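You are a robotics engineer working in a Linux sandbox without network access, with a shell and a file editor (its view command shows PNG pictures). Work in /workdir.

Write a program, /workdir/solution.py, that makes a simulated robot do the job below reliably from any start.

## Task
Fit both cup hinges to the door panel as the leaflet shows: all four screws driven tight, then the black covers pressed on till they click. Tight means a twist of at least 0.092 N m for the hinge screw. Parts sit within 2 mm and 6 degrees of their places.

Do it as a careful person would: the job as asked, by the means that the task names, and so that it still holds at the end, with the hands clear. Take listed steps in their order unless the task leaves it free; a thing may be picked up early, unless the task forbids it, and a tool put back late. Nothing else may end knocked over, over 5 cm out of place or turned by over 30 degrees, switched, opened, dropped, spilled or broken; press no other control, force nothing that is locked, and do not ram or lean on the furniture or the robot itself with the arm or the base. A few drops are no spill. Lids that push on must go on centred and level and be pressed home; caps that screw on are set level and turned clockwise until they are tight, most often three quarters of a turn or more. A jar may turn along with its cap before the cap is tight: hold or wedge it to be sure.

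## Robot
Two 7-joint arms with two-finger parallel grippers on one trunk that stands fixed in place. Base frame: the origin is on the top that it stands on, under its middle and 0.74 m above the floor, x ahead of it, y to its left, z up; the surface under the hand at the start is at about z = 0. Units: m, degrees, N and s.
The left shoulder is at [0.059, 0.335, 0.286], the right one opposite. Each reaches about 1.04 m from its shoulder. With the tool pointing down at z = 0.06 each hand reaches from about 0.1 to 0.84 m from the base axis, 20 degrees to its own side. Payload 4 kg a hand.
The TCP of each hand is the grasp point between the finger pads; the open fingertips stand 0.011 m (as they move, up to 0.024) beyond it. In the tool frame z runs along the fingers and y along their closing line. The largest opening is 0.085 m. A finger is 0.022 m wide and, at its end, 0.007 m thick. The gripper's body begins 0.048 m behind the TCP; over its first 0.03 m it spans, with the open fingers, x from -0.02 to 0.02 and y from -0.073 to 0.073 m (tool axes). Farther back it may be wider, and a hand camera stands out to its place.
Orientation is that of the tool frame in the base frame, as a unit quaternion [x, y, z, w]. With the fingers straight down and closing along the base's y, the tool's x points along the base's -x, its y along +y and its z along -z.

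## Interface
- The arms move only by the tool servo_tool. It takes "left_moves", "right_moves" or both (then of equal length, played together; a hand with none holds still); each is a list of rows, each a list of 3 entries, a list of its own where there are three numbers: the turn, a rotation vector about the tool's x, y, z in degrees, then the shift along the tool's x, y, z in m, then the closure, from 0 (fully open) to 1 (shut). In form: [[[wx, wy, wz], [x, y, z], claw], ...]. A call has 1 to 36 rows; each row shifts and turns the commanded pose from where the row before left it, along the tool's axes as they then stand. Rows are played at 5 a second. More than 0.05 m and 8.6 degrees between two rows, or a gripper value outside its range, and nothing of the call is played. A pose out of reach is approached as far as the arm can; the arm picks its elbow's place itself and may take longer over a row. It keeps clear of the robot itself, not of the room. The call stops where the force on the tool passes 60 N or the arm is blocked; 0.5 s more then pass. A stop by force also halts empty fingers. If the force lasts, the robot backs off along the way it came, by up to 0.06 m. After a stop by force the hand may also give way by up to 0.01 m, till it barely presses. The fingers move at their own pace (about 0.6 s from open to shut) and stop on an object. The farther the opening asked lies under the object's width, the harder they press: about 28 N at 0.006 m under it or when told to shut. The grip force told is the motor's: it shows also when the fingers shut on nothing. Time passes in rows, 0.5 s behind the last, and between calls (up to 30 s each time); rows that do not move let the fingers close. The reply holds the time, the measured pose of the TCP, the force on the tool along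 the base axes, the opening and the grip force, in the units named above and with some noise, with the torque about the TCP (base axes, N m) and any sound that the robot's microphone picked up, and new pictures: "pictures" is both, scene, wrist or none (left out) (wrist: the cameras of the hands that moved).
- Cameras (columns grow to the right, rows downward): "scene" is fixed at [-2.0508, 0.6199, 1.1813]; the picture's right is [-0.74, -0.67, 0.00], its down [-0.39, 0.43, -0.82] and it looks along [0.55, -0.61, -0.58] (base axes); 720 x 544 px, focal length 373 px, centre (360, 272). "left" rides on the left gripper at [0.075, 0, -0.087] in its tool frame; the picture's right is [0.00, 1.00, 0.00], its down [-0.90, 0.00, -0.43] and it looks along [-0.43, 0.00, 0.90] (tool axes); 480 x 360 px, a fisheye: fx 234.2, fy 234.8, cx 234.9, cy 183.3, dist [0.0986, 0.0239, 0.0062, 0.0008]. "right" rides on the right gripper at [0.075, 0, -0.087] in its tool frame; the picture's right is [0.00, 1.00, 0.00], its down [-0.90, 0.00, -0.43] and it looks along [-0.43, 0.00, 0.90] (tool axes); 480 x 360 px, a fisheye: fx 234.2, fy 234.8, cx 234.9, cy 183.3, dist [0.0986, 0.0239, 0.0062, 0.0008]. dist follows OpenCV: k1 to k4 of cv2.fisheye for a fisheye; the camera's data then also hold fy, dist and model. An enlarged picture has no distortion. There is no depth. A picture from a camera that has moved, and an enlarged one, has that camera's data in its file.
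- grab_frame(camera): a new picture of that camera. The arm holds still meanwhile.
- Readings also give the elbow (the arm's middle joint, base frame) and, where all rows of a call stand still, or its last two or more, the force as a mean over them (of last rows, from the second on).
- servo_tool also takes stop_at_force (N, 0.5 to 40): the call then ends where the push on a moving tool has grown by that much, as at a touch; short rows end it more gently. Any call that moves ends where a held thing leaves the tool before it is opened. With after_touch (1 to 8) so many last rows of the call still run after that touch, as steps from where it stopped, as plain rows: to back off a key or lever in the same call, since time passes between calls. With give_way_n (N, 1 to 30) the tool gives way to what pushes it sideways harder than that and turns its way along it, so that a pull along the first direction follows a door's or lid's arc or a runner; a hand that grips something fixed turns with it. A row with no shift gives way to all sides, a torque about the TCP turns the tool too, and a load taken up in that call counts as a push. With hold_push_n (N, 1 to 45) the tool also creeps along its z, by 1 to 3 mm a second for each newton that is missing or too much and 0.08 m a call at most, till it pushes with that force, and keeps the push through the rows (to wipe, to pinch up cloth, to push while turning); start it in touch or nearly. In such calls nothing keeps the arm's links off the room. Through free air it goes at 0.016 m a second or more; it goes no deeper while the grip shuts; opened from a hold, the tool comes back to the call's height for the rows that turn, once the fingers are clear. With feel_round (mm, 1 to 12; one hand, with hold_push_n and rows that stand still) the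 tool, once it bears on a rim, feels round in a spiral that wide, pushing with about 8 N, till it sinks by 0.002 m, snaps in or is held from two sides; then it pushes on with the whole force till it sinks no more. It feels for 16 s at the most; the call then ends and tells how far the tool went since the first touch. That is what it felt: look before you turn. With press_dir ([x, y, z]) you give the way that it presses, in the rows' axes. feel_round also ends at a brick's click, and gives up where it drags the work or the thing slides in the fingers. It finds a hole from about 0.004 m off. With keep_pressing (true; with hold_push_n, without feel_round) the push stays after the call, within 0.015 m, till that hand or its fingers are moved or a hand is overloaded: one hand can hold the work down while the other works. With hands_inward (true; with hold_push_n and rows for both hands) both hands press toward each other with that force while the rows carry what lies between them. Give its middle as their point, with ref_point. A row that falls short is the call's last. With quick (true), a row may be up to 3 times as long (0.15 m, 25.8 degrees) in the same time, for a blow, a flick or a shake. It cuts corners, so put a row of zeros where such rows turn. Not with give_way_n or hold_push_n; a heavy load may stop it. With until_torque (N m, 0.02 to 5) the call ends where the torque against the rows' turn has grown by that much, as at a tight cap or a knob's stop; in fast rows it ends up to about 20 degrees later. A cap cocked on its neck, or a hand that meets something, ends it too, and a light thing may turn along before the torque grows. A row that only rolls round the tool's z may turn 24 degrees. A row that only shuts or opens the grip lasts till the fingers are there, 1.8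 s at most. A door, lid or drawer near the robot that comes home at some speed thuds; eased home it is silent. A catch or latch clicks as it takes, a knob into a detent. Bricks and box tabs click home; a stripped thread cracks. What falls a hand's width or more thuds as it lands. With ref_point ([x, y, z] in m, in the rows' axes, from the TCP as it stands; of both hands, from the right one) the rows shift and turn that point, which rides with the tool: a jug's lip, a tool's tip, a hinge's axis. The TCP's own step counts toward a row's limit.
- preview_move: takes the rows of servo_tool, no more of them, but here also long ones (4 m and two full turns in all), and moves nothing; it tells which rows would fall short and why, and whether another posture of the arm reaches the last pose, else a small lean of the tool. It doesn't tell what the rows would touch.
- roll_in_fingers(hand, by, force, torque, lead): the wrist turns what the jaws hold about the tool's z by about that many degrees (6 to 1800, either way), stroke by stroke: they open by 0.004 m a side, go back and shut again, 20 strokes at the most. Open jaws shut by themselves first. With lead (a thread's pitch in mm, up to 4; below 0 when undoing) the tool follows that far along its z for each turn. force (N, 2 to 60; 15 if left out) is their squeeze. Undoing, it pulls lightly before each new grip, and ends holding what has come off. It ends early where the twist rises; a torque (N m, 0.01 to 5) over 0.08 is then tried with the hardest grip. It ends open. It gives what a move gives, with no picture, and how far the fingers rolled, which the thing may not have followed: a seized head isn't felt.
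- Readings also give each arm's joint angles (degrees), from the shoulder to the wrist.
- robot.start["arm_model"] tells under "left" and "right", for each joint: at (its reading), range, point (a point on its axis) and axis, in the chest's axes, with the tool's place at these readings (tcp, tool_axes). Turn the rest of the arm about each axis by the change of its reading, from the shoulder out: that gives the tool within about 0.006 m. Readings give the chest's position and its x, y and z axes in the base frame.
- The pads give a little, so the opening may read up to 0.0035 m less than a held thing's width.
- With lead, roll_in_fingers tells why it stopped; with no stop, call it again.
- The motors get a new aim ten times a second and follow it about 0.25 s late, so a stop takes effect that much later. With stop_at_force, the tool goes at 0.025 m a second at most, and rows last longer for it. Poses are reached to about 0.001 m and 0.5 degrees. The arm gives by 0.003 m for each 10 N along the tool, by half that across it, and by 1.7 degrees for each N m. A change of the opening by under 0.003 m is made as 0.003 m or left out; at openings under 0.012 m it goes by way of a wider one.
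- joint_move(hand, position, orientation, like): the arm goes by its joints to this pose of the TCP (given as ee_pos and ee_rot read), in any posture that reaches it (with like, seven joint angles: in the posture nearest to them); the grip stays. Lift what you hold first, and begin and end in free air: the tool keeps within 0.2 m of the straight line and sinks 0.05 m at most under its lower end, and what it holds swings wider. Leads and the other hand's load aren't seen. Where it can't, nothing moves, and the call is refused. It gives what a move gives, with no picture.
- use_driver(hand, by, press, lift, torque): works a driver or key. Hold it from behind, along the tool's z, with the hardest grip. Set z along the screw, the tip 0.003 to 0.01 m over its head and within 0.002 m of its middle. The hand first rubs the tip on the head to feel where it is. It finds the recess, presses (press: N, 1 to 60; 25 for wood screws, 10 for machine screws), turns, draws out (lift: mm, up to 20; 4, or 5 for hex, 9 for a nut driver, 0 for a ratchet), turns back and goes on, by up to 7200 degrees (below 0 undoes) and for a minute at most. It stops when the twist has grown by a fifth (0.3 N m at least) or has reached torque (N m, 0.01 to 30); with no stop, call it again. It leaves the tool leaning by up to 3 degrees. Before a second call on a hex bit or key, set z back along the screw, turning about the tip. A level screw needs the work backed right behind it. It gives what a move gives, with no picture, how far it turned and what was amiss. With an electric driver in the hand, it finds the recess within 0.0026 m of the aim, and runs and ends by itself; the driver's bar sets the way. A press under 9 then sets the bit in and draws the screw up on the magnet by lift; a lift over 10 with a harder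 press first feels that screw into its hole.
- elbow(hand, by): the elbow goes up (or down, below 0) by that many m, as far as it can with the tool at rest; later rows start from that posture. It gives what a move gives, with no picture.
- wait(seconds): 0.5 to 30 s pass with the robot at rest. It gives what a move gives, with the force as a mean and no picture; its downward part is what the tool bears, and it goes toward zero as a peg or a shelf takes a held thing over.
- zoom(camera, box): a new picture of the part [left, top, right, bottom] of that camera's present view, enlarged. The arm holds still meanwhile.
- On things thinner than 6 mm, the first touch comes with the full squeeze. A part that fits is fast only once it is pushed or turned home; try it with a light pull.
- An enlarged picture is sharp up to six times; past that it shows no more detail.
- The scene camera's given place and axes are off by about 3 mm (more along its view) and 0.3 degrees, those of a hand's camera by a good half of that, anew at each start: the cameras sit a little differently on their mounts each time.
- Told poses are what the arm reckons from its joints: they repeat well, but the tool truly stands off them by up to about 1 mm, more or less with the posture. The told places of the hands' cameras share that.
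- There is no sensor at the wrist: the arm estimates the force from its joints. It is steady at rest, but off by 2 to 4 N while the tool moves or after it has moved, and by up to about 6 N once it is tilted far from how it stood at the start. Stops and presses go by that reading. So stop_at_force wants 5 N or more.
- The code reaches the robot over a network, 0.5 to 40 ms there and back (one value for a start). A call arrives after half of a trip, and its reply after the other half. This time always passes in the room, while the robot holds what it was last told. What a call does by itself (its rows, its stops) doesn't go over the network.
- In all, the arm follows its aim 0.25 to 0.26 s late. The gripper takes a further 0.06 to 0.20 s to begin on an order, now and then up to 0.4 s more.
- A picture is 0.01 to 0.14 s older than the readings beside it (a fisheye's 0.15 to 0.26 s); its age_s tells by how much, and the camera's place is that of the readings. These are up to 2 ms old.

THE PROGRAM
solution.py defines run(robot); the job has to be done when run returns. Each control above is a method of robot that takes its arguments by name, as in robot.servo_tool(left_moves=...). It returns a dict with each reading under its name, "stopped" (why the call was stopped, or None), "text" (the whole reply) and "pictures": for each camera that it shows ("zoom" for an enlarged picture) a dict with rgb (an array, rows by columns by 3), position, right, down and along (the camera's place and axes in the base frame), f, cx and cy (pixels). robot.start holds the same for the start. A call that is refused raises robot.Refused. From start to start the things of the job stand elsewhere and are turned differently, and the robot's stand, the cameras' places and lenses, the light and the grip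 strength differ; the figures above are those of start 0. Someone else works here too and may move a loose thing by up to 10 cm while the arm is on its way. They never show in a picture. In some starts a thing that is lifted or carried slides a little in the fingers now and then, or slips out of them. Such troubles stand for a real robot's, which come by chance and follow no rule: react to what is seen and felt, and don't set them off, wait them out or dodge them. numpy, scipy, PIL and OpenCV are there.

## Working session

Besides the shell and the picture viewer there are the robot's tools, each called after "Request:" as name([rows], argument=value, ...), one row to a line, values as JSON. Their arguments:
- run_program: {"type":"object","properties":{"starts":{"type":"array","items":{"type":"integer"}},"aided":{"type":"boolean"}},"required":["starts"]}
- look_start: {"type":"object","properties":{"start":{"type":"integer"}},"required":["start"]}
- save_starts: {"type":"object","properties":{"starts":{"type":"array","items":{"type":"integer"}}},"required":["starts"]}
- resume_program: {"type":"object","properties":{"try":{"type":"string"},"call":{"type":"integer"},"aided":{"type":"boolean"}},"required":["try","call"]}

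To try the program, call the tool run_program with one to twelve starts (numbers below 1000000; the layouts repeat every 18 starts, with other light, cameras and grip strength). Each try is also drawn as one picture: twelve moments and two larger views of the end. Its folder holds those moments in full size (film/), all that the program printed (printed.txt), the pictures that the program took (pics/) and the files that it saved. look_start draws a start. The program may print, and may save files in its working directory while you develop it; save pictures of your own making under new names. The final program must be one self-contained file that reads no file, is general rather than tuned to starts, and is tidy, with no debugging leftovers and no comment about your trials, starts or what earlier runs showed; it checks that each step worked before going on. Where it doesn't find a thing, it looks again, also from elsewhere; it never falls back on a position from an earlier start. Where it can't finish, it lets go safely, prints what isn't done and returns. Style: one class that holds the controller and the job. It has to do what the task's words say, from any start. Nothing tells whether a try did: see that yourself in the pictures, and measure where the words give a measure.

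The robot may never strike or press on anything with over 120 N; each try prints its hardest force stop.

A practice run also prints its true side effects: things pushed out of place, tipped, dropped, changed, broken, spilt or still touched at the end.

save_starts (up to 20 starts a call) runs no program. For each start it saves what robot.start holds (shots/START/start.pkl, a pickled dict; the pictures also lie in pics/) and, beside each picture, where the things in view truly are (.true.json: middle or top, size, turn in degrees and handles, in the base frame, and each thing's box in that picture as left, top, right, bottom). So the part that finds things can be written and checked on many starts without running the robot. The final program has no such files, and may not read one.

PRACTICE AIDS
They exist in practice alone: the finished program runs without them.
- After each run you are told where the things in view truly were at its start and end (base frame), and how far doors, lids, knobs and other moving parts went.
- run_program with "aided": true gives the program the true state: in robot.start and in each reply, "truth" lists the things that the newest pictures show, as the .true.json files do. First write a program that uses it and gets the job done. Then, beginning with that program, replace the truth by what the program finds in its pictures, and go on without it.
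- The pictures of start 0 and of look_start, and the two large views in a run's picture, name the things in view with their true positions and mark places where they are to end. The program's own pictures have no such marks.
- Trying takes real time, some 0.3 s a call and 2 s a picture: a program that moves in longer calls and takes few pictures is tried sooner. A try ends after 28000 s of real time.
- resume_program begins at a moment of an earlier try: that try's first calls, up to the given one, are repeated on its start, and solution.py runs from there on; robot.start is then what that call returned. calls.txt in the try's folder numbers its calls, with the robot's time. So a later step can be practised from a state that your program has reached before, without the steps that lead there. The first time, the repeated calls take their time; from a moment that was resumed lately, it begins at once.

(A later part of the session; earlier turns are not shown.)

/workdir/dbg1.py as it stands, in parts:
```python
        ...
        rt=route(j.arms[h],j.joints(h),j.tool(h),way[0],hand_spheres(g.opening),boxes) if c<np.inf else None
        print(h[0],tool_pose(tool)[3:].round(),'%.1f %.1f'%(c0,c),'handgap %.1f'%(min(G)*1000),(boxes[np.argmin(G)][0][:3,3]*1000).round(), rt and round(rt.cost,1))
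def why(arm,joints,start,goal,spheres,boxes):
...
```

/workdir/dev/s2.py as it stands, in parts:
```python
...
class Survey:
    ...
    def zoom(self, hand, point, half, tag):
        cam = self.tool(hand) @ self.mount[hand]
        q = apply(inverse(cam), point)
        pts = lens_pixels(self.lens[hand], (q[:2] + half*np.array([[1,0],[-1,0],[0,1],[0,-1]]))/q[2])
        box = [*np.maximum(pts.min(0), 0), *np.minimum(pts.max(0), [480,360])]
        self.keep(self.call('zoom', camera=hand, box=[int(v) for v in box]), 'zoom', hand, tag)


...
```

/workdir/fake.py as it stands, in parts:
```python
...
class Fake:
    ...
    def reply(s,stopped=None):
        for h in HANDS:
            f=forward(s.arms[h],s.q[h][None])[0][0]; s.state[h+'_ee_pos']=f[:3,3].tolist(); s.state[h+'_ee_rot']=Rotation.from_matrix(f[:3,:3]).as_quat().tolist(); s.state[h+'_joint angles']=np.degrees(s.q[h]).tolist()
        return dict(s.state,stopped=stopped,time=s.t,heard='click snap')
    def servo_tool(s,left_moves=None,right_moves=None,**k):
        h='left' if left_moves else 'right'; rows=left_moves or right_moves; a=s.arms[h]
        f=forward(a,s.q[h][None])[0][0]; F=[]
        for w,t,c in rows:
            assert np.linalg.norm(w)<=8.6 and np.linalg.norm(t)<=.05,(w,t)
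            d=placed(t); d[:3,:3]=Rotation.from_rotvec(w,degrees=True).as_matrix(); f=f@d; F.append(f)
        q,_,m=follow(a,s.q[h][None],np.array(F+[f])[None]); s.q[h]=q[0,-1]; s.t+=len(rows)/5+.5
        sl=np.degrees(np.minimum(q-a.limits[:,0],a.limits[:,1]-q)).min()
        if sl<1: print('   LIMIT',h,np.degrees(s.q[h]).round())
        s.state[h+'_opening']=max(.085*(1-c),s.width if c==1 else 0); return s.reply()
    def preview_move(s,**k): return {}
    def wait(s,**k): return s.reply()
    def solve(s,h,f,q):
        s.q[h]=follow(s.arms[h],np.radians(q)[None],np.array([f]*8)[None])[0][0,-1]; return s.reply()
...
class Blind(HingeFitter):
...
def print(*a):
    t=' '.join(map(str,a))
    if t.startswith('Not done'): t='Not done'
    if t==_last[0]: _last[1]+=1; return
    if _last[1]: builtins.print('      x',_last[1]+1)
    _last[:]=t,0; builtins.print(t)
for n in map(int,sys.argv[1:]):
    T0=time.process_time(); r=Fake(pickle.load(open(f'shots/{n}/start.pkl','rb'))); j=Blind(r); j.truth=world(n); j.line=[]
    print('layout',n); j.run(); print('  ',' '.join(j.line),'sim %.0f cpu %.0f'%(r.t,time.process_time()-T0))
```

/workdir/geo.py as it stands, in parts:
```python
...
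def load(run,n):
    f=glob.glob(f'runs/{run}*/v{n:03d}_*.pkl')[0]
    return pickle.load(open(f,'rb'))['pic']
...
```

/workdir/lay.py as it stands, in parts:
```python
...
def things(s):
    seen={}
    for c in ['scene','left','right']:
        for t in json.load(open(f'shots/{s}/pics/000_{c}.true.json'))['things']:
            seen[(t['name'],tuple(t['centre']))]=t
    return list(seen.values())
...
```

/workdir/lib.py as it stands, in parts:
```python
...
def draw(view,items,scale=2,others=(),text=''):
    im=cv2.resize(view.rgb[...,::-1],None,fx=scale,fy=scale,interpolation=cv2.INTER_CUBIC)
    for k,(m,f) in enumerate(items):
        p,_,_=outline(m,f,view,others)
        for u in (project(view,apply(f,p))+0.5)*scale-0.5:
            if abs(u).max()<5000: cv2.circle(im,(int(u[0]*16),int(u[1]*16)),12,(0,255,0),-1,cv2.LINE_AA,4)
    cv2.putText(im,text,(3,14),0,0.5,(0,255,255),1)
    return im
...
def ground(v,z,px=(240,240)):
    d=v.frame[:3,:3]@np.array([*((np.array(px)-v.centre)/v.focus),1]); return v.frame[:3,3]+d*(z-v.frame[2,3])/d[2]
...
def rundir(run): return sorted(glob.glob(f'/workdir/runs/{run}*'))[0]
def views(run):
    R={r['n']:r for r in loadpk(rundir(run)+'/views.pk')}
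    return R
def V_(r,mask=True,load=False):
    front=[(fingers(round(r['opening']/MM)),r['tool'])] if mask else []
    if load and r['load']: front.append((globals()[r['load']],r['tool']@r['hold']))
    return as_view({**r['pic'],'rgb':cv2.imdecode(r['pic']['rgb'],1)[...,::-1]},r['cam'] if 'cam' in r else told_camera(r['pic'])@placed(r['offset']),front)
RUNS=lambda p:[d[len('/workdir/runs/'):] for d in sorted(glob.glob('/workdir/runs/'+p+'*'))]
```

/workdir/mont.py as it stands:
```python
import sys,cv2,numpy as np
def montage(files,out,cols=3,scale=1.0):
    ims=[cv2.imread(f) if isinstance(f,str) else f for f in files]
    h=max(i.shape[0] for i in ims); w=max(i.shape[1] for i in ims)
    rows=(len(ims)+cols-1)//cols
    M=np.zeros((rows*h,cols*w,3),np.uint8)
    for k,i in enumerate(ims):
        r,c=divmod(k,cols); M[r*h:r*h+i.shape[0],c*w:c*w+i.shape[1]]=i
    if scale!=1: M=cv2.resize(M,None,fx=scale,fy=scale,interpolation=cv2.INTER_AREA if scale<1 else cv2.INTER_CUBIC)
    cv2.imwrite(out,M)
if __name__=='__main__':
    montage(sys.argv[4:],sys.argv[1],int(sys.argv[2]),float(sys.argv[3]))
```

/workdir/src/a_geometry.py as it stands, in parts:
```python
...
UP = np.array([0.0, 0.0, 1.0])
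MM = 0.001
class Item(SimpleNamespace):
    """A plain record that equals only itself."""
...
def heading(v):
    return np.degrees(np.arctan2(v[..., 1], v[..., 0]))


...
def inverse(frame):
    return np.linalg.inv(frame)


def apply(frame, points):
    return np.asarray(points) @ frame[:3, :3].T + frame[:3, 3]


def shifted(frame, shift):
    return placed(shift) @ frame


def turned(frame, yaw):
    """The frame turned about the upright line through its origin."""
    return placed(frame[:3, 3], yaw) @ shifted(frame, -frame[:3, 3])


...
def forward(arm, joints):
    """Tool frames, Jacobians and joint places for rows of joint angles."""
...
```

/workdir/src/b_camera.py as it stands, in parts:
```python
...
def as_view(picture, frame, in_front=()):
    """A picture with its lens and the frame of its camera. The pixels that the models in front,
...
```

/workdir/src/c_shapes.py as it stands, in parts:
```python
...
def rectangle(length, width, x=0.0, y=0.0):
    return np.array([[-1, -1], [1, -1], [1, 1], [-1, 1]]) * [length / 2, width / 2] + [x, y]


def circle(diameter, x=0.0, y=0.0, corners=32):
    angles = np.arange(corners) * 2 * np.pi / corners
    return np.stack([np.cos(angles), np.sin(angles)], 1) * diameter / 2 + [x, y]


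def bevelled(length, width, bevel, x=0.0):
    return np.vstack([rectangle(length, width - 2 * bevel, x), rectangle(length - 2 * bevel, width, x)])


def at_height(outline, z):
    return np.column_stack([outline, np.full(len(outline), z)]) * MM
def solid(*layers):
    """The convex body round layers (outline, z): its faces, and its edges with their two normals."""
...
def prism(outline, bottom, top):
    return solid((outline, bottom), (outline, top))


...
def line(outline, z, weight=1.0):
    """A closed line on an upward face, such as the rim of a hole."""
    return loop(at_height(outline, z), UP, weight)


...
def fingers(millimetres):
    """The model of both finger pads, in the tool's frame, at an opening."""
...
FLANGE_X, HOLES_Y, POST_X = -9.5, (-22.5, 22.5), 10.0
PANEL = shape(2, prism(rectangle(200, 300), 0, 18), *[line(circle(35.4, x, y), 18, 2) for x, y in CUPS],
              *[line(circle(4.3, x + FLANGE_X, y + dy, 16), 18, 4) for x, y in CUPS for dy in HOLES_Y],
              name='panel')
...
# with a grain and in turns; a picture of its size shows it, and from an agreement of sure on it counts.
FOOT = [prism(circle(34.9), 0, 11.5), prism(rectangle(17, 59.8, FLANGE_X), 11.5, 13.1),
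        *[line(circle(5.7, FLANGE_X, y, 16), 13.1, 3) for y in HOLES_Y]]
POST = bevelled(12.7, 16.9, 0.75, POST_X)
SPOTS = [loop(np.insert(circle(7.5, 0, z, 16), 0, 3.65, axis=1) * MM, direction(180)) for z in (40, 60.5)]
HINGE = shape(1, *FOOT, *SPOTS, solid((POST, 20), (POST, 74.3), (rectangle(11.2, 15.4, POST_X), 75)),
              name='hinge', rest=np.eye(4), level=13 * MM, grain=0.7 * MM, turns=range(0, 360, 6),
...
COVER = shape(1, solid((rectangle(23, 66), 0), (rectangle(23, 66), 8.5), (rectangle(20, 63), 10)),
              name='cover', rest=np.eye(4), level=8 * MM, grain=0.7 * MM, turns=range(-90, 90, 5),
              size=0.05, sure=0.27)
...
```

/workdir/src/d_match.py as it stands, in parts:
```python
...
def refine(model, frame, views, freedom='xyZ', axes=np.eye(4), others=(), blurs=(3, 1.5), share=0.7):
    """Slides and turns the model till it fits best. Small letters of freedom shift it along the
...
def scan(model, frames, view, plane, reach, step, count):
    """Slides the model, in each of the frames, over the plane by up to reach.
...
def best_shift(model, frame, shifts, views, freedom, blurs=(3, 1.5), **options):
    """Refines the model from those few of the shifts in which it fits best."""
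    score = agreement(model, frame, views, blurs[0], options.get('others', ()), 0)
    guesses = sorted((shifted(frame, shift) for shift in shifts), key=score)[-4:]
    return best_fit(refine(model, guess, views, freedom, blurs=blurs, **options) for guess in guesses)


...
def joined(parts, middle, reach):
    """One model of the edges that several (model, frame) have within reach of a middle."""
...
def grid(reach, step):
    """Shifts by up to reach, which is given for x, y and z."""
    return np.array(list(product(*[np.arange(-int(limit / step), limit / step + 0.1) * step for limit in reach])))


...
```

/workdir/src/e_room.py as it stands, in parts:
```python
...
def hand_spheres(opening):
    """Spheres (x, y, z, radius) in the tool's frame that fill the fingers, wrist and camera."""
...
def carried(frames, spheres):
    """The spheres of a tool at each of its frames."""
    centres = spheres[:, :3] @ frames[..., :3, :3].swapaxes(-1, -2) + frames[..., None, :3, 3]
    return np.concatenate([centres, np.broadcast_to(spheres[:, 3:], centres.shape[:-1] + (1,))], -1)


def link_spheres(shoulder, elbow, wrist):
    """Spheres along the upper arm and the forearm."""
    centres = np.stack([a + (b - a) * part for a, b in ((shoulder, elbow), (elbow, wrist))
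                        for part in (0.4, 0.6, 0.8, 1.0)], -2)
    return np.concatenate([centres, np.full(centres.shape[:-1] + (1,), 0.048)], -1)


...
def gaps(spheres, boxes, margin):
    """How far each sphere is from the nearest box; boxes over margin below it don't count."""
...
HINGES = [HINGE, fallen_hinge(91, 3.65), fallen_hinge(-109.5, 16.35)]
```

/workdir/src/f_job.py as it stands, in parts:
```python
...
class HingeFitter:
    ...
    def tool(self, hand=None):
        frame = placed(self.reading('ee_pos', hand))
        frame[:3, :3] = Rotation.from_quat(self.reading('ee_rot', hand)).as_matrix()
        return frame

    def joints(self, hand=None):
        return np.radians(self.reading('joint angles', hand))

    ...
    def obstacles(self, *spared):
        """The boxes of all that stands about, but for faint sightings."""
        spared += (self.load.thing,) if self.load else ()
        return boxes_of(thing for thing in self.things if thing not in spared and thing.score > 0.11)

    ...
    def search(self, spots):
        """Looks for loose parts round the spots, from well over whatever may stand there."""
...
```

View /workdir/pics/m1.png

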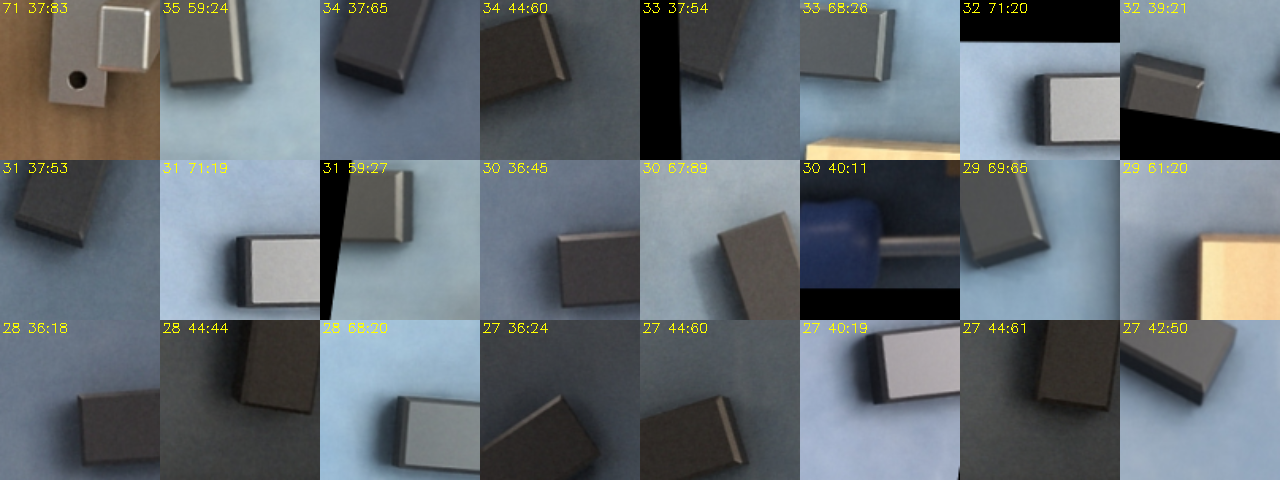

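```bash
cd /workdir && cat > dbg2.py <<'EOF'
# dbg2.py RUN view J1..J7 : a fake job in the state of a stored view
import sys; args=sys.argv[1:]; sys.argv=sys.argv[:1]
exec(open('fake.py').read())
from lib import views
HINGE1,HINGE2=HINGES[1:3]
R=views(args[0]); r=R[int(args[1])]; n=int(args[0][-2:])%18
fk=Fake(pickle.load(open(f'shots/{n}/start.pkl','rb'))); j=Blind(fk); j.line=[]; h=j.hand=r['hand']
fk.solve(h,r['tool'],np.array([float(a) for a in args[2:9]])); j.state=fk.reply(); j.state[h+'_opening']=r['opening']
j.things=[Item(model=globals()[m],frame=f,seat=s,score=1 if m!='SCREW' or s is not None else 0,examined=True,moves=0) for m,f,s in r['things']]
j.panel=next(t for t in j.things if t.model is PANEL); j.stand=j.things[0]
arm=j.arms[h]; q=j.joints(); _,_,pl=forward(arm,q[None]); print(np.degrees(q).round())
S=np.vstack([carried(j.tool(),hand_spheres(.009)),link_spheres(arm.shoulder,pl[0,3],pl[0,5])]); boxes=j.obstacles()+arm.fence
G=np.array([gaps(S,[b],.025) for b in boxes])
for b in np.argsort(G.min(1))[:4]: print('gap %.1f'%(G[b].min()*1000),(boxes[b][0][:3,3]*1000).round(),(boxes[b][1]*1000).round(),'sphere',G[b].argmin()-len(S)+8,(S[G[b].argmin()]*1000).round())
EOF
python dbg2.py 027_start66 62 90 67 25 77 20 84 -140; python dbg2.py 027_start68 90 92 68 29 77 19 81 -137; grep -A3 '420.8 c281  >>> bring' runs/027_start66/log.txt | head -5 | cut -c1-150
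```

```text
[  90.   67.   25.   77.   20.   84. -141.]
gap -0.7 [  0.   0. 450.] [ 16.  16. 450.] sphere 2 [ 63. -20. 413.  48.]
gap 26.8 [ 60. 335. 490.] [ 62.  62. 260.] sphere -3 [187. 235. 216.  50.]
gap 31.2 [ 60. 335. 490.] [ 82.  34. 260.] sphere -3 [187. 235. 216.  50.]
gap 39.2 [ 60. 335. 490.] [ 34.  82. 260.] sphere 6 [163. 200. 262.  48.]
[  92.   68.   29.   77.   19.   81. -137.]
gap -8.4 [  0.   0. 450.] [ 16.  16. 450.] sphere 2 [ 56. -18. 409.  48.]
gap 37.3 [ 57. 335. 490.] [ 62.  62. 260.] sphere -3 [194. 231. 214.  50.]
gap 40.4 [ 57. 335. 490.] [ 82.  34. 260.] sphere -3 [194. 231. 214.  50.]
gap 45.9 [ 57. 335. 490.] [ 34.  82. 260.] sphere 6 [167. 197. 259.  48.]
```

```bash
cd /workdir && cat > dev/c1.py <<'EOF'
import numpy as np, pickle
from scipy.spatial.transform import Rotation
TRIES = [(2,0,0),(1,0,0),(0,0,0),(0,0,-1.2),(-1,0,-1.2),(-2,0,-1.2),(-3,0,-1.2),(-2,1,-1.2),(-2,-1,-1.2)]
def run(robot):
    S=[robot.wait(seconds=0.5)]
    def tool():
        f=np.eye(4); f[:3,3]=S[0]['left_ee_pos']; f[:3,:3]=Rotation.from_quat(S[0]['left_ee_rot']).as_matrix(); return f
    def goal(x,y,z,yaw):
        f=np.eye(4); f[:3,:3]=Rotation.from_euler('z',yaw,degrees=True).as_matrix()@np.diag([-1,1,-1]); f[:3,3]=np.array([x,y,z])/1000; return f
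    def move(g,step=.01,gain=1,**k):
        d=np.linalg.inv(tool())@g; n=int(np.linalg.norm(d[:3,3])/step)+1
        row=[(Rotation.from_matrix(d[:3,:3]).as_rotvec(degrees=True)/n*gain).tolist(),(d[:3,3]/n*gain).tolist(),1.0]
        S[0]=robot.servo_tool(left_moves=[row]*n+[[[0,0,0],[0,0,0],1.0]]*2,**k); return S[0]
    def dz(mm,**k):
        g=tool(); g[2,3]+=mm/1000; return move(g,.001,**k)
    def settle(g):
        move(g)
        for _ in range(8):
            if np.linalg.norm((g-tool())[:2,3])<.00025: break
            move(g,gain=.6)
    move(goal(416,649,58,0))
    for z in (58,52):
        settle(goal(429.5,649,z,0)); r=robot.zoom(camera='left',box=[165,95,305,235]); pickle.dump((r['pictures']['zoom'],tool()),open('z%d.pk'%z,'wb'))
    for dx,dy,yaw in TRIES:
        settle(goal(429.5+dx,649+dy,42.5,yaw)); f0=S[0]['left_force'][2]; r=dz(-5,stop_at_force=6); S[0]=robot.wait(seconds=.6); p=(tool()[:3,3]*1000).round(1); heard=''; n=0
        while S[0]['left_force'][2]-f0<23 and not heard and n<14:
            heard=dz(-1.5).get('heard'); n+=1
        print(dx,dy,yaw,'touch',p,'end',(tool()[:3,3]*1000).round(1),S[0]['left_force'],heard)
        if heard: break
        dz(12)
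EOF
cp dev/c1.py solution.py
```

```text
(no output)
```

Request:
resume_program(try="027_start59", call=591, aided=true)

```text
start 59: the program ran to its end; ended at 1056 s after 74 calls; force stops 0; side effects: hg cover is still touched; picture: runs/028_start59/film.png
truly, at the start (base frame, m): laminated door panel middle [0.359, 0.565, 0.009], turned -90.0 degrees; cup hinge middle [0.357, 0.361, 0.038], turned 47.0 degrees; cup hinge middle [0.468, 0.302, 0.038], turned -101.0 degrees; hinge screw middle [0.145, 0.502, 0.003], turned 146.0 degrees; hinge screw middle [0.294, 0.363, 0.004], turned 149.0 degrees; hinge screw middle [0.16, 0.461, 0.003], turned 79.0 degrees; hinge cover middle [0.253, 0.287, 0.005], turned -95.0 degrees; hinge cover middle [0.228, 0.362, 0.005], turned 0.0 degrees; plywood drawer bottom middle [0.472, 0.13, 0.084], turned -90.0 degrees; short divider middle [0.367, 0.13, 0.032], turned -90.0 degrees; long divider middle [0.403, 0.13, 0.032], turned -90.0 degrees; short divider middle [0.331, 0.13, 0.032], turned -90.0 degrees; long divider middle [0.439, 0.13, 0.032], turned -90.0 degrees; short divider middle [0.295, 0.13, 0.032], turned -90.0 degrees; electric cross screwdriver middle [0.43, 0.782, 0.159], turned 0.0 degrees; divider rack middle [0.385, 0.13, 0.013], turned -90.0 degrees
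truly, at the end (base frame, m): laminated door panel middle [0.36, 0.565, 0.009], turned -91.0 degrees; cup hinge middle [0.438, 0.649, 0.044], turned -91.0 degrees; cup hinge middle [0.436, 0.479, 0.044], turned -91.0 degrees; hinge screw middle [0.427, 0.457, 0.015], turned -111.0 degrees; hinge screw middle [0.428, 0.627, 0.015], turned 102.0 degrees; hinge screw middle [0.428, 0.672, 0.015], turned 98.0 degrees; hinge screw middle [0.427, 0.502, 0.015], turned 98.0 degrees; hinge cover middle [0.429, 0.649, 0.023], turned 89.0 degrees; hinge cover middle [0.427, 0.479, 0.023], turned 89.0 degrees; tool block middle [0.43, 0.782, 0.035], turned 0.0 degrees; electric cross screwdriver shaft middle [0.429, 0.782, 0.055], turned to -7469.4 degrees (shut 0.0, open 360.0); way bar (green end pushed in: it drives in; red: o middle [0.429, 0.776, 0.108], slid to 0.005 (shut -0.005, open 0.005); electric cross screwdriver middle [0.429, 0.781, 0.159], turned 0.0 degrees; door hinges leaflet middle [0.618, 0.606, 0.133], turned -90.0 degrees; cross screwdriver middle [0.35, 0.863, 0.015], turned 0.0 degrees; screw block middle [0.195, 0.565, 0.008], turned -90.0 degrees
truly, parts that move: way bar (green end pushed in: it drives in; red: o slides from -5 (shut) to 5 (open) mm: 5 at the start, 5 to 5 on the way, 5 at the end; electric cross screwdriver shaft turns from 0 (shut) to 360 (open) degrees: -0 at the start, -7469.4 to -0 on the way, -7469.4 at the end
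2 0 0 touch [432.5 648.9  39.2] end [433.  649.3  38.7] [-4.4, -4.2, 23.6] None
1 0 0 touch [430.8 649.1  39.1] end [431.7 649.5  38.3] [-4.7, -2.6, 23.8] None
0 0 0 touch [429.6 648.9  38.4] end [430.  649.2  38.1] [-5.1, -1.7, 23.5] None
0 0 -1.2 touch [429.6 649.   38.1] end [429.4 649.1  36.1] [-4.8, -4.2, 22.9] snap
```

```bash
cd /workdir && python - <<'EOF'
s=open('dev/c1.py').read()
s=s.replace("TRIES = [(2,0,0),(1,0,0),(0,0,0),(0,0,-1.2),(-1,0,-1.2),(-2,0,-1.2),(-3,0,-1.2),(-2,1,-1.2),(-2,-1,-1.2)]","TRIES = [(x,0,-1.2) for x in np.arange(1.5,-3.6,-.5)]+[(-1,y,-1.2) for y in np.arange(-2.5,2.6,.5)]+[(-1,0,a) for a in np.arange(-5,3.1,1)]")
s=s.replace("<23 and","<6 and").replace("print(dx,dy,yaw,'touch',p,'end',(tool()[:3,3]*1000).round(1),S[0]['left_force'],heard)","print(*(tool()[:3,3]*1000-[429.5,649,38]).round(1),'%.1f'%np.degrees(np.arctan2(-tool()[0,1],tool()[1,1])),round(S[0]['left_force'][2]),heard or '',end=' |')").replace("dz(12)","dz(7)")
open('solution.py','w').write(s)
EOF
```

```text
(no output)
```

Request:
resume_program(try="027_start59", call=591)

```text
start 59: the program ran to its end; ended at 1365 s after 297 calls; force stops 0; side effects: hg cover is still touched; picture: runs/029_start59/film.png
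truly, at the start (base frame, m): laminated door panel middle [0.359, 0.565, 0.009], turned -90.0 degrees; cup hinge middle [0.357, 0.361, 0.038], turned 47.0 degrees; cup hinge middle [0.468, 0.302, 0.038], turned -101.0 degrees; hinge screw middle [0.145, 0.502, 0.003], turned 146.0 degrees; hinge screw middle [0.294, 0.363, 0.004], turned 149.0 degrees; hinge screw middle [0.16, 0.461, 0.003], turned 79.0 degrees; hinge cover middle [0.253, 0.287, 0.005], turned -95.0 degrees; hinge cover middle [0.228, 0.362, 0.005], turned 0.0 degrees; plywood drawer bottom middle [0.472, 0.13, 0.084], turned -90.0 degrees; short divider middle [0.367, 0.13, 0.032], turned -90.0 degrees; long divider middle [0.403, 0.13, 0.032], turned -90.0 degrees; short divider middle [0.331, 0.13, 0.032], turned -90.0 degrees; long divider middle [0.439, 0.13, 0.032], turned -90.0 degrees; short divider middle [0.295, 0.13, 0.032], turned -90.0 degrees; electric cross screwdriver middle [0.43, 0.782, 0.159], turned 0.0 degrees; divider rack middle [0.385, 0.13, 0.013], turned -90.0 degrees
truly, at the end (base frame, m): laminated door panel middle [0.359, 0.565, 0.009], turned -91.0 degrees; cup hinge middle [0.437, 0.649, 0.044], turned -91.0 degrees; cup hinge middle [0.435, 0.479, 0.044], turned -91.0 degrees; hinge screw middle [0.427, 0.627, 0.015], turned 102.0 degrees; hinge screw middle [0.428, 0.672, 0.015], turned 98.0 degrees; hinge cover middle [0.428, 0.649, 0.029], turned 93.0 degrees; hinge cover middle [0.426, 0.48, 0.023], turned 89.0 degrees; tool block middle [0.43, 0.782, 0.035], turned 0.0 degrees; electric cross screwdriver shaft middle [0.429, 0.782, 0.055], turned to -7469.4 degrees (shut 0.0, open 360.0); way bar (green end pushed in: it drives in; red: o middle [0.429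, 0.776, 0.108], slid to 0.005 (shut -0.005, open 0.005); electric cross screwdriver middle [0.429, 0.781, 0.159], turned 0.0 degrees; door hinges leaflet middle [0.618, 0.606, 0.133], turned -90.0 degrees; cross screwdriver middle [0.35, 0.863, 0.015], turned 0.0 degrees; screw block middle [0.195, 0.565, 0.008], turned -90.0 degrees
truly, parts that move: way bar (green end pushed in: it drives in; red: o slides from -5 (shut) to 5 (open) mm: 5 at the start, 5 to 5 on the way, 5 at the end; electric cross screwdriver shaft turns from 0 (shut) to 360 (open) degrees: -7469.4 at the start, -7469.4 to -7469.4 on the way, -7469.4 at the end
1.2 0.5 0.8 -1.3 9  |1.8 0.4 1.2 -1.1 6  |1.1 -0.1 0.9 -1.4 8  |-0.2 0.3 1.0 -1.1 8  |0.0 0.5 1.0 -1.1 7  |-0.8 -0.3 1.1 -1.1 7  |-1.0 0.3 0.9 -1.1 8  |-1.5 0.3 0.3 -1.3 6  |-2.5 0.2 0.3 -1.1 5  |-2.4 0.6 0.4 -1.1 6  |-2.9 0.5 0.2 -1.1 6  |-0.6 -2.6 1.0 -1.5 8  |-0.7 -1.8 1.0 -1.0 6  |-0.9 -1.1 0.3 -1.1 8  |-0.7 -0.6 0.3 -1.6 7  |-0.8 -0.2 0.8 -1.1 6  |-0.8 0.3 0.7 -1.1 8  |-0.8 0.8 0.8 -1.3 5  |-0.3 1.2 0.4 -1.1 6  |-0.7 1.7 0.3 -1.1 7  |-0.5 1.8 0.0 -1.1 7  |-0.7 2.0 0.7 -1.1 6  |-0.4 0.4 0.8 -5.0 6  |-0.3 0.4 1.0 -4.0 7  |-0.2 0.5 0.8 -3.0 8  |-0.9 0.2 0.5 -1.9 6  |-0.9 0.2 0.8 -1.0 8  |-0.9 0.4 0.8 0.0 6  |-0.7 0.2 1.2 1.0 9  |-0.8 0.1 0.9 2.1 9  |-0.9 0.3 1.0 3.1 8  |
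```

```bash
cd /workdir && python - <<'EOF'
s=open('src/c_shapes.py').read()
s=s.replace("FOOT = [prism(circle(34.9), 0, 11.5), prism(rectangle(17, 59.8, FLANGE_X), 11.5, 13.1),\n","FOOT = [solid((circle(34.6), 0.5), (circle(35), 11.1)), line(circle(32.4), 11.1),\n        prism(rectangle(17, 59.8, FLANGE_X), 11.5, 13.1),\n")
s=s.replace("POST = bevelled(12.7, 16.9, 0.75, POST_X)","POST = rectangle(12.7, 16.9, POST_X)")
s=s.replace("solid((POST, 20), (POST, 74.3)","solid((POST, 20.5), (POST, 74.3)")
s=s.replace('''def bevelled(length, width, bevel, x=0.0):
    return np.vstack([rectangle(length, width - 2 * bevel, x), rectangle(length - 2 * bevel, width, x)])


''','')
open('src/c_shapes.py','w').write(s)
EOF
cat > t30.py <<'EOF'
from lib import *
import re
HINGE1,HINGE2=HINGES[1:3]
for run in RUNS('027'):
    R=views(run); L=open(rundir(run)+'/log.txt').read().split('\n')
    for i,l in enumerate(L):
        m=re.search(r'fit v(\d+) refine joined',l)
        if not m: continue
        n=int(m.group(1)); r=R[n]
        if r['ctx'][0]!=sys.argv[1] or not r['load']: continue
        t=None
        for k in range(i+1,i+14):
            if 'feel True' in L[k]: t=re.findall(r'[-\d.]+',L[k].split('load')[1]); break
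        if not t: continue
        ok='snap' in ' '.join(L[k:k+16]) if sys.argv[1]=='fit_cover' else 'TROUBLE' not in L[k+1]
        P=next(f for m,f,s in r['things'] if m=='PANEL'); parts=[(PANEL,np.eye(4))]+[(globals()[m],s) for m,f,s in r['things'] if s is not None]
        wide,near=V_(R[n-1],load=True),V_(r,load=True); pt=apply(inverse(P),ground(near,.018))
        f0,_=best_shift(joined(parts,pt,.12),P,grid((.012,.012,0),1.5*MM),[wide],'xyZ',share=0); f1,_=refine(joined(parts,pt,.03),f0,[near],'xy',share=.4)
        a,_=refine(joined(parts,pt,.12),f1,[wide],'xyzZ',share=0,blurs=(2,1,1))
        b,_=refine(joined(parts,pt,.036),f1,[near],'xyzZ',share=0,blurs=(3,1.5,1.5))
        c,_=refine(joined(parts,pt,.12),f1,[near,wide],'xyzZ',share=0,blurs=(2,1.2,1.2))
        d=lambda f:((apply(f,pt)-apply(f1,pt))*1000).round(1)
        print(run[-2:],n,r['hand'][0],'ok  ' if ok else 'MISS','touch',t[2],'wide',d(a),'near',d(b),'both',d(c),'yaw %.1f'%(heading(b[:3,0])-heading(f1[:3,0])))
EOF
python t30.py fit_cover
```

```text
59 115 l ok   touch 20.1 wide [-0.5  0.1  0.7] near [ 0.2  0.3 -0.3] both [-0.4  0.1  0.9] yaw -0.5
59 120 l MISS touch 20.6 wide [-0.3 -0.1  0.7] near [ 0.6  0.2 -0.5] both [ 0.1 -0.  -0.1] yaw -1.3
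59 123 l MISS touch 20.5 wide [ 0.4 -0.   0.4] near [ 0.4  0.1 -0. ] both [-0.1  0.1  0.3] yaw -1.2
59 127 l MISS touch 20.7 wide [ 0.5 -0.   0.3] near [ 0.7 -0.  -0.2] both [ 0.3 -0.  -0.1] yaw -1.2
59 130 l MISS touch 20.2 wide [ 0.1 -0.   0.5] near [ 0.4  0.1 -0. ] both [-0.1  0.   0.3] yaw -1.3
59 134 l MISS touch 20.7 wide [-0.7 -0.1  1. ] near [0.4 0.1 0. ] both [-0.   0.1  0.1] yaw -1.4
59 137 l MISS touch 21.0 wide [-0.2 -0.   0.7] near [0.4 0.1 0.1] both [-0.   0.   0.2] yaw -1.4
63 112 l ok   touch 19.8 wide [-0.2  0.1  0.5] near [ 0.1  0.1 -0.2] both [-0.2  0.1  0.5] yaw -0.3
63 123 l ok   touch 19.6 wide [ 0.1 -0.   0.2] near [ 0.3 -0.1 -0.5] both [-0.1 -0.   0.1] yaw 0.2
65 116 l ok   touch 19.1 wide [-0.2  0.1  0.1] near [-0.1  0.1  0.2] both [-0.   0.1  0. ] yaw 0.4
65 120 l ok   touch 19.2 wide [ 0.  -0.3  0.2] near [ 0.1 -0.2  0. ] both [-0.1 -0.2  0.4] yaw 0.5
67 155 l ok   touch 18.7 wide [ 0.3 -0.3 -0.4] near [ 0.7 -0.2 -1.2] both [ 0.3 -0.2 -0.5] yaw -0.5
67 160 r ok   touch 19.1 wide [-0.1 -0.2 -0.1] near [-0.  -0.1  0. ] both [ 0.1 -0.2 -0.2] yaw -0.3
69 135 r MISS touch 19.3 wide [-0.3  0.1  0.4] near [ 0.2  0.3 -0.5] both [ 0.1  0.2 -0.3] yaw 0.6
69 138 r MISS touch 20.0 wide [-0.4 -0.5  0.4] near [ 0.4 -0.2 -1.1] both [ 0.1 -0.3 -0.4] yaw 0.6
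69 142 r ok   touch 19.7 wide [-0.1  0.1  0.1] near [ 0.4  0.4 -1.1] both [-0.1  0.2 -0. ] yaw 0.6
69 147 r ok   touch 19.9 wide [-0.5  0.1  0.5] near [-0.2  0.1  0.3] both [-0.3  0.1  0.6] yaw 0.3
70 111 l ok   touch 19.3 wide [-0.1 -0.4  0.3] near [-0.2 -0.3  0.4] both [-0.3 -0.3  0.5] yaw 0.1
71 123 l ok   touch 19.1 wide [-0.2  0.1 -0. ] near [ 0.4  0.1 -0.8] both [ 0.   0.1 -0.1] yaw -0.4
71 127 l ok   touch 20.0 wide [-0.2 -0.3  0. ] near [ 0.6 -0.5 -1.3] both [ 0.1 -0.2 -0.3] yaw 0.4
```

```bash
cd /workdir && python - <<'EOF'
s=open('dev/c1.py').read()
s=s[:s.index("    for z in (58,52)")]+'''    def level():
        while S[0]['left_force'][2]<5: dz(-1)
        return '%.1f(%.0f)'%(tool()[2,3]*1000-38,S[0]['left_force'][2])
    for k,(dx,dy,yaw) in enumerate([(1,0,-1.2),(-1.5,0,-1.2),(-3.5,0,-1.2),(-2,2,-1.2),(-1,-.5,-1.2),(-1,-2.5,-1.2),(.5,0,0),(-2,0,-2.4),(-2,2,0),(0,0,0)]):
        settle(goal(429.5+dx,649+dy,41.5,yaw)); dz(-4,stop_at_force=6); S[0]=robot.wait(seconds=.6); a=level()
        t=np.linspace(0,1,31); r=.002*np.minimum(np.minimum(t/.65,1),(1-t)/.1); P=np.stack([r*np.cos(t*6*np.pi),r*np.sin(t*6*np.pi),0*t],1)
        S[0]=robot.servo_tool(left_moves=[[[0,0,0],d.tolist(),1.0] for d in np.diff(P,axis=0)]+[[[0,0,0],[0,0,0],1.0]]*2)
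        print(dx,dy,yaw,a,S[0]['left_force'],level(),(tool()[:2,3]*1000-[429.5,649]).round(1),S[0].get('heard') or '')
        if k<9: dz(6)
    heard=''
    while S[0]['left_force'][2]<28 and not heard: heard=dz(-1.5).get('heard')
    print(heard,S[0]['left_force'],tool()[2,3])
'''
open('solution.py','w').write(s); open('dev/c2.py','w').write(s)
EOF
```

```text
(no output)
```

Request:
resume_program(try="027_start59", call=591)

```text
start 59: the program ran to its end; ended at 1192 s after 137 calls; force stops 0; side effects: hg door is still touched; hg cover is still touched; picture: runs/030_start59/film.png
truly, at the start (base frame, m): laminated door panel middle [0.359, 0.565, 0.009], turned -90.0 degrees; cup hinge middle [0.357, 0.361, 0.038], turned 47.0 degrees; cup hinge middle [0.468, 0.302, 0.038], turned -101.0 degrees; hinge screw middle [0.145, 0.502, 0.003], turned 146.0 degrees; hinge screw middle [0.294, 0.363, 0.004], turned 149.0 degrees; hinge screw middle [0.16, 0.461, 0.003], turned 79.0 degrees; hinge cover middle [0.253, 0.287, 0.005], turned -95.0 degrees; hinge cover middle [0.228, 0.362, 0.005], turned 0.0 degrees; plywood drawer bottom middle [0.472, 0.13, 0.084], turned -90.0 degrees; short divider middle [0.367, 0.13, 0.032], turned -90.0 degrees; long divider middle [0.403, 0.13, 0.032], turned -90.0 degrees; short divider middle [0.331, 0.13, 0.032], turned -90.0 degrees; long divider middle [0.439, 0.13, 0.032], turned -90.0 degrees; short divider middle [0.295, 0.13, 0.032], turned -90.0 degrees; electric cross screwdriver middle [0.43, 0.782, 0.159], turned 0.0 degrees; divider rack middle [0.385, 0.13, 0.013], turned -90.0 degrees
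truly, at the end (base frame, m): laminated door panel middle [0.36, 0.566, 0.009], turned -91.0 degrees; cup hinge middle [0.438, 0.65, 0.044], turned -91.0 degrees; cup hinge middle [0.436, 0.48, 0.044], turned -91.0 degrees; hinge screw middle [0.429, 0.627, 0.015], turned 102.0 degrees; hinge screw middle [0.429, 0.672, 0.015], turned 98.0 degrees; hinge cover middle [0.429, 0.65, 0.025], turned 89.0 degrees; hinge cover middle [0.427, 0.48, 0.023], turned 89.0 degrees; tool block middle [0.43, 0.782, 0.035], turned 0.0 degrees; electric cross screwdriver shaft middle [0.429, 0.782, 0.055], turned to -7469.4 degrees (shut 0.0, open 360.0); way bar (green end pushed in: it drives in; red: o middle [0.429, 0.776, 0.108], slid to 0.005 (shut -0.005, open 0.005); electric cross screwdriver middle [0.429, 0.781, 0.159], turned 0.0 degrees; door hinges leaflet middle [0.618, 0.606, 0.133], turned -90.0 degrees; cross screwdriver middle [0.35, 0.863, 0.015], turned 0.0 degrees; screw block middle [0.195, 0.565, 0.008], turned -90.0 degrees
truly, parts that move: way bar (green end pushed in: it drives in; red: o slides from -5 (shut) to 5 (open) mm: 5 at the start, 5 to 5 on the way, 5 at the end; electric cross screwdriver shaft turns from 0 (shut) to 360 (open) degrees: -7469.4 at the start, -7469.4 to -7469.4 on the way, -7469.4 at the end
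1 0 -1.2 0.9(7) [-1.0, 0.4, 6.8] 0.9(7) [1.1 0.2] 
-1.5 0 -1.2 0.4(7) [-1.0, 1.1, 5.7] 0.4(6) [-1.1  0. ] 
-3.5 0 -1.2 1.0(6) [0.4, 1.1, 3.2] 0.3(5) [-2.9 -0.5] 
-2 2 -1.2 0.8(5) [-0.9, -1.1, 3.5] 0.3(6) [-2.4  1.3] 
-1 -0.5 -1.2 0.3(6) [0.0, -0.5, 6.4] 0.3(6) [-0.7 -0.5] 
-1 -2.5 -1.2 0.3(5) [-1.1, 0.4, 6.0] 0.3(6) [ 0.2 -2. ] 
0.5 0 0 0.9(7) [-0.3, -0.5, 7.9] 0.9(8) [1.  0.7] 
-2 0 -2.4 1.0(6) [-0.9, 0.4, 5.6] 0.6(6) [-0.6 -0.2] 
-2 2 0 0.9(8) [-0.7, -0.5, 8.1] 0.7(8) [-1.4  2.1] 
0 0 0 1.0(5) [-0.4, 0.6, 3.5] 0.9(6) [ 0.4 -0.1] 
None [-5.6, -3.3, 31.6] 0.0357
```

```bash
cd /workdir && python - <<'EOF'
s=open('dev/c1.py').read()
s=s[:s.index("    for z in (58,52)")]+'''    D=[]
    for dx in (-4.5,-4,-3.5,-3,-2.5,-2,-1.5,-1,-.5,0,.5,1,-2):
        settle(goal(429.5+dx,649,41,-1.2)); dz(-4,stop_at_force=5); S[0]=robot.wait(seconds=.6); t=tool(); f=S[0]['left_force'][2]
        dz(13); r=robot.zoom(camera='left',box=[165,105,305,245]); D.append((t,f,tool(),r['pictures']['zoom'],r.get('truth')))
    pickle.dump(D,open('scan.pk','wb'))
'''
open('solution.py','w').write(s); open('dev/c3.py','w').write(s)
EOF
```

```text
(no output)
```

Request:
resume_program(try="027_start59", call=591, aided=true)

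```text
start 59: the program ran to its end; ended at 1107 s after 107 calls; force stops 0; side effects: hg cover is still touched; picture: runs/031_start59/film.png
truly, at the start (base frame, m): laminated door panel middle [0.359, 0.565, 0.009], turned -90.0 degrees; cup hinge middle [0.357, 0.361, 0.038], turned 47.0 degrees; cup hinge middle [0.468, 0.302, 0.038], turned -101.0 degrees; hinge screw middle [0.145, 0.502, 0.003], turned 146.0 degrees; hinge screw middle [0.294, 0.363, 0.004], turned 149.0 degrees; hinge screw middle [0.16, 0.461, 0.003], turned 79.0 degrees; hinge cover middle [0.253, 0.287, 0.005], turned -95.0 degrees; hinge cover middle [0.228, 0.362, 0.005], turned 0.0 degrees; plywood drawer bottom middle [0.472, 0.13, 0.084], turned -90.0 degrees; short divider middle [0.367, 0.13, 0.032], turned -90.0 degrees; long divider middle [0.403, 0.13, 0.032], turned -90.0 degrees; short divider middle [0.331, 0.13, 0.032], turned -90.0 degrees; long divider middle [0.439, 0.13, 0.032], turned -90.0 degrees; short divider middle [0.295, 0.13, 0.032], turned -90.0 degrees; electric cross screwdriver middle [0.43, 0.782, 0.159], turned 0.0 degrees; divider rack middle [0.385, 0.13, 0.013], turned -90.0 degrees
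truly, at the end (base frame, m): laminated door panel middle [0.36, 0.565, 0.009], turned -91.0 degrees; cup hinge middle [0.439, 0.649, 0.044], turned -92.0 degrees; cup hinge middle [0.436, 0.479, 0.044], turned -91.0 degrees; hinge screw middle [0.429, 0.626, 0.015], turned 101.0 degrees; hinge screw middle [0.429, 0.671, 0.015], turned 98.0 degrees; hinge cover middle [0.427, 0.649, 0.037], turned 89.0 degrees; hinge cover middle [0.426, 0.479, 0.023], turned 89.0 degrees; electric cross screwdriver shaft middle [0.429, 0.782, 0.055], turned to -7469.4 degrees (shut 0.0, open 360.0); tool block middle [0.43, 0.782, 0.035], turned 0.0 degrees; way bar (green end pushed in: it drives in; red: o middle [0.429, 0.776, 0.108], slid to 0.005 (shut -0.005, open 0.005); electric cross screwdriver middle [0.429, 0.781, 0.159], turned 0.0 degrees; door hinges leaflet middle [0.618, 0.606, 0.133], turned -90.0 degrees; cross screwdriver middle [0.35, 0.863, 0.015], turned 0.0 degrees; screw block middle [0.195, 0.565, 0.008], turned -90.0 degrees
truly, parts that move: way bar (green end pushed in: it drives in; red: o slides from -5 (shut) to 5 (open) mm: 5 at the start, 5 to 5 on the way, 5 at the end; electric cross screwdriver shaft turns from 0 (shut) to 360 (open) degrees: -7469.4 at the start, -7469.4 to -7469.4 on the way, -7469.4 at the end
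```

```bash
cd /workdir && cat > t31.py <<'EOF'
from lib import *
D=pickle.load(open(rundir('031')+'/scan.pk','rb')); r=views('027_start59')[120]; mount=inverse(r['tool'])@r['cam']; hold=r['hold']
P=next(f for m,f,s in r['things'] if m=='PANEL'); parts=[(PANEL,np.eye(4))]+[(globals()[m],s) for m,f,s in r['things'] if s is not None]; pt=np.array([.068,.085,.018])
P=turned(shifted(P,[0,0,0]),0); ims=[]
for t,f,tool,pic,tr in D:
    pads=[(fingers(66),tool)]; v=as_view(pic,tool@mount,pads); c,sc=refine(COVER,tool@hold,[v],'xyzY',blurs=(3,1.5),share=0)
    v2=as_view(pic,tool@mount,pads+[(COVER,c)]); m=joined(parts,pt,.036); p,s=best_shift(m,shifted(P,UP*.7*MM),grid((.002,.001,0),.5*MM),[v2],'xyZ',share=0)
    print('touch',(t[:3,3]*1000-[429.5,649,38]).round(1),f,'cover-flange at touch',((t@inverse(tool)@c)[:3,3]*1000-apply(p,pt)*1000).round(1),'flange',(apply(p,pt)*1000).round(1),'%.2f %.2f'%(sc,s),[[round(x*1000) for x in q['centre']] for q in tr if 'cover' in q['name']][:1],(c[:3,3]*1000).round(1))
    ims.append(draw(v2,[(m,p),(COVER,c)],1))
cv2.imwrite('pics/m1.png',np.hstack([ims[0],ims[5],D[11][3]['rgb'][...,::-1]]))
EOF
python t31.py
```

```text
touch [-4.9  0.2  1.5] -0.1 cover-flange at touch [-4.4  0.1  0.6] flange [429.4 649.2  18.7] 0.80 0.30 [[424, 649, 39]] [425.3 649.1  32.2]
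touch [-3.9  0.   1.2] 0.2 cover-flange at touch [-1.9 -2.5  1.5] flange [426.7 650.9  18.7] 0.77 0.22 [[425, 650, 38]] [425.2 649.1  32.6]
touch [-3.  -0.3  0.8] 0.7 cover-flange at touch [-1.1 -2.1 -0.4] flange [427.2 650.9  18.7] 0.77 0.25 [[426, 649, 38]] [425.9 649.4  30.8]
touch [-2.9  0.   1. ] 0.5 cover-flange at touch [-3.1 -0.5  1.8] flange [430.5 649.6  18.7] 0.67 0.87 [[426, 649, 38]] [427.2 649.3  33.3]
touch [-2.4  0.2  0.8] -0.2 cover-flange at touch [-2.5 -0.8  1.5] flange [430.3 649.9  18.7] 0.70 0.85 [[427, 649, 38]] [427.8 649.3  32.7]
touch [-1.8  0.4  0.6] 2.5 cover-flange at touch [-0.3 -0.5  1.3] flange [428.5 649.9  18.7] 0.68 0.88 [[427, 649, 37]] [428.  649.3  31.8]
touch [-1.5  0.   0.7] 4.8 cover-flange at touch [ 0.1 -0.1  1.4] flange [428.4 649.   18.7] 0.68 0.89 [[428, 649, 36]] [428.9 648.6  30.8]
touch [-1.2 -0.4  1.1] 0.7 cover-flange at touch [-0.1 -0.7  2. ] flange [428.9 649.4  18.7] 0.73 0.82 [[428, 649, 38]] [429.3 648.7  33.4]
touch [-0.5  0.1  0.9] -0.8 cover-flange at touch [0.4 0.1 1.5] flange [429.2 648.9  18.7] 0.70 0.85 [[428, 649, 38]] [429.4 648.8  32.5]
touch [0.2 0.2 0.7] 3.1 cover-flange at touch [ 0.6 -0.4  1.3] flange [429.7 649.7  18.7] 0.69 0.84 [[429, 649, 37]] [430.1 649.4  31.6]
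touch [0.2 0.  0.7] -0.3 cover-flange at touch [0.2 0.2 1.4] flange [430.2 648.7  18.7] 0.73 0.77 [[429, 649, 38]] [430.6 648.8  33.4]
touch [ 0.8 -0.3  1. ] 2.5 cover-flange at touch [ 0.2 -0.6  1.7] flange [430.8 649.4  18.7] 0.70 0.82 [[430, 649, 36]] [431.  649.2  30.6]
touch [-1.7  0.1  0.8] 2.5 cover-flange at touch [-2.5 -0.2  2. ] flange [430.6 649.1  18.7] 0.67 0.84 [[427, 649, 37]] [428.  649.1  32.4]
```

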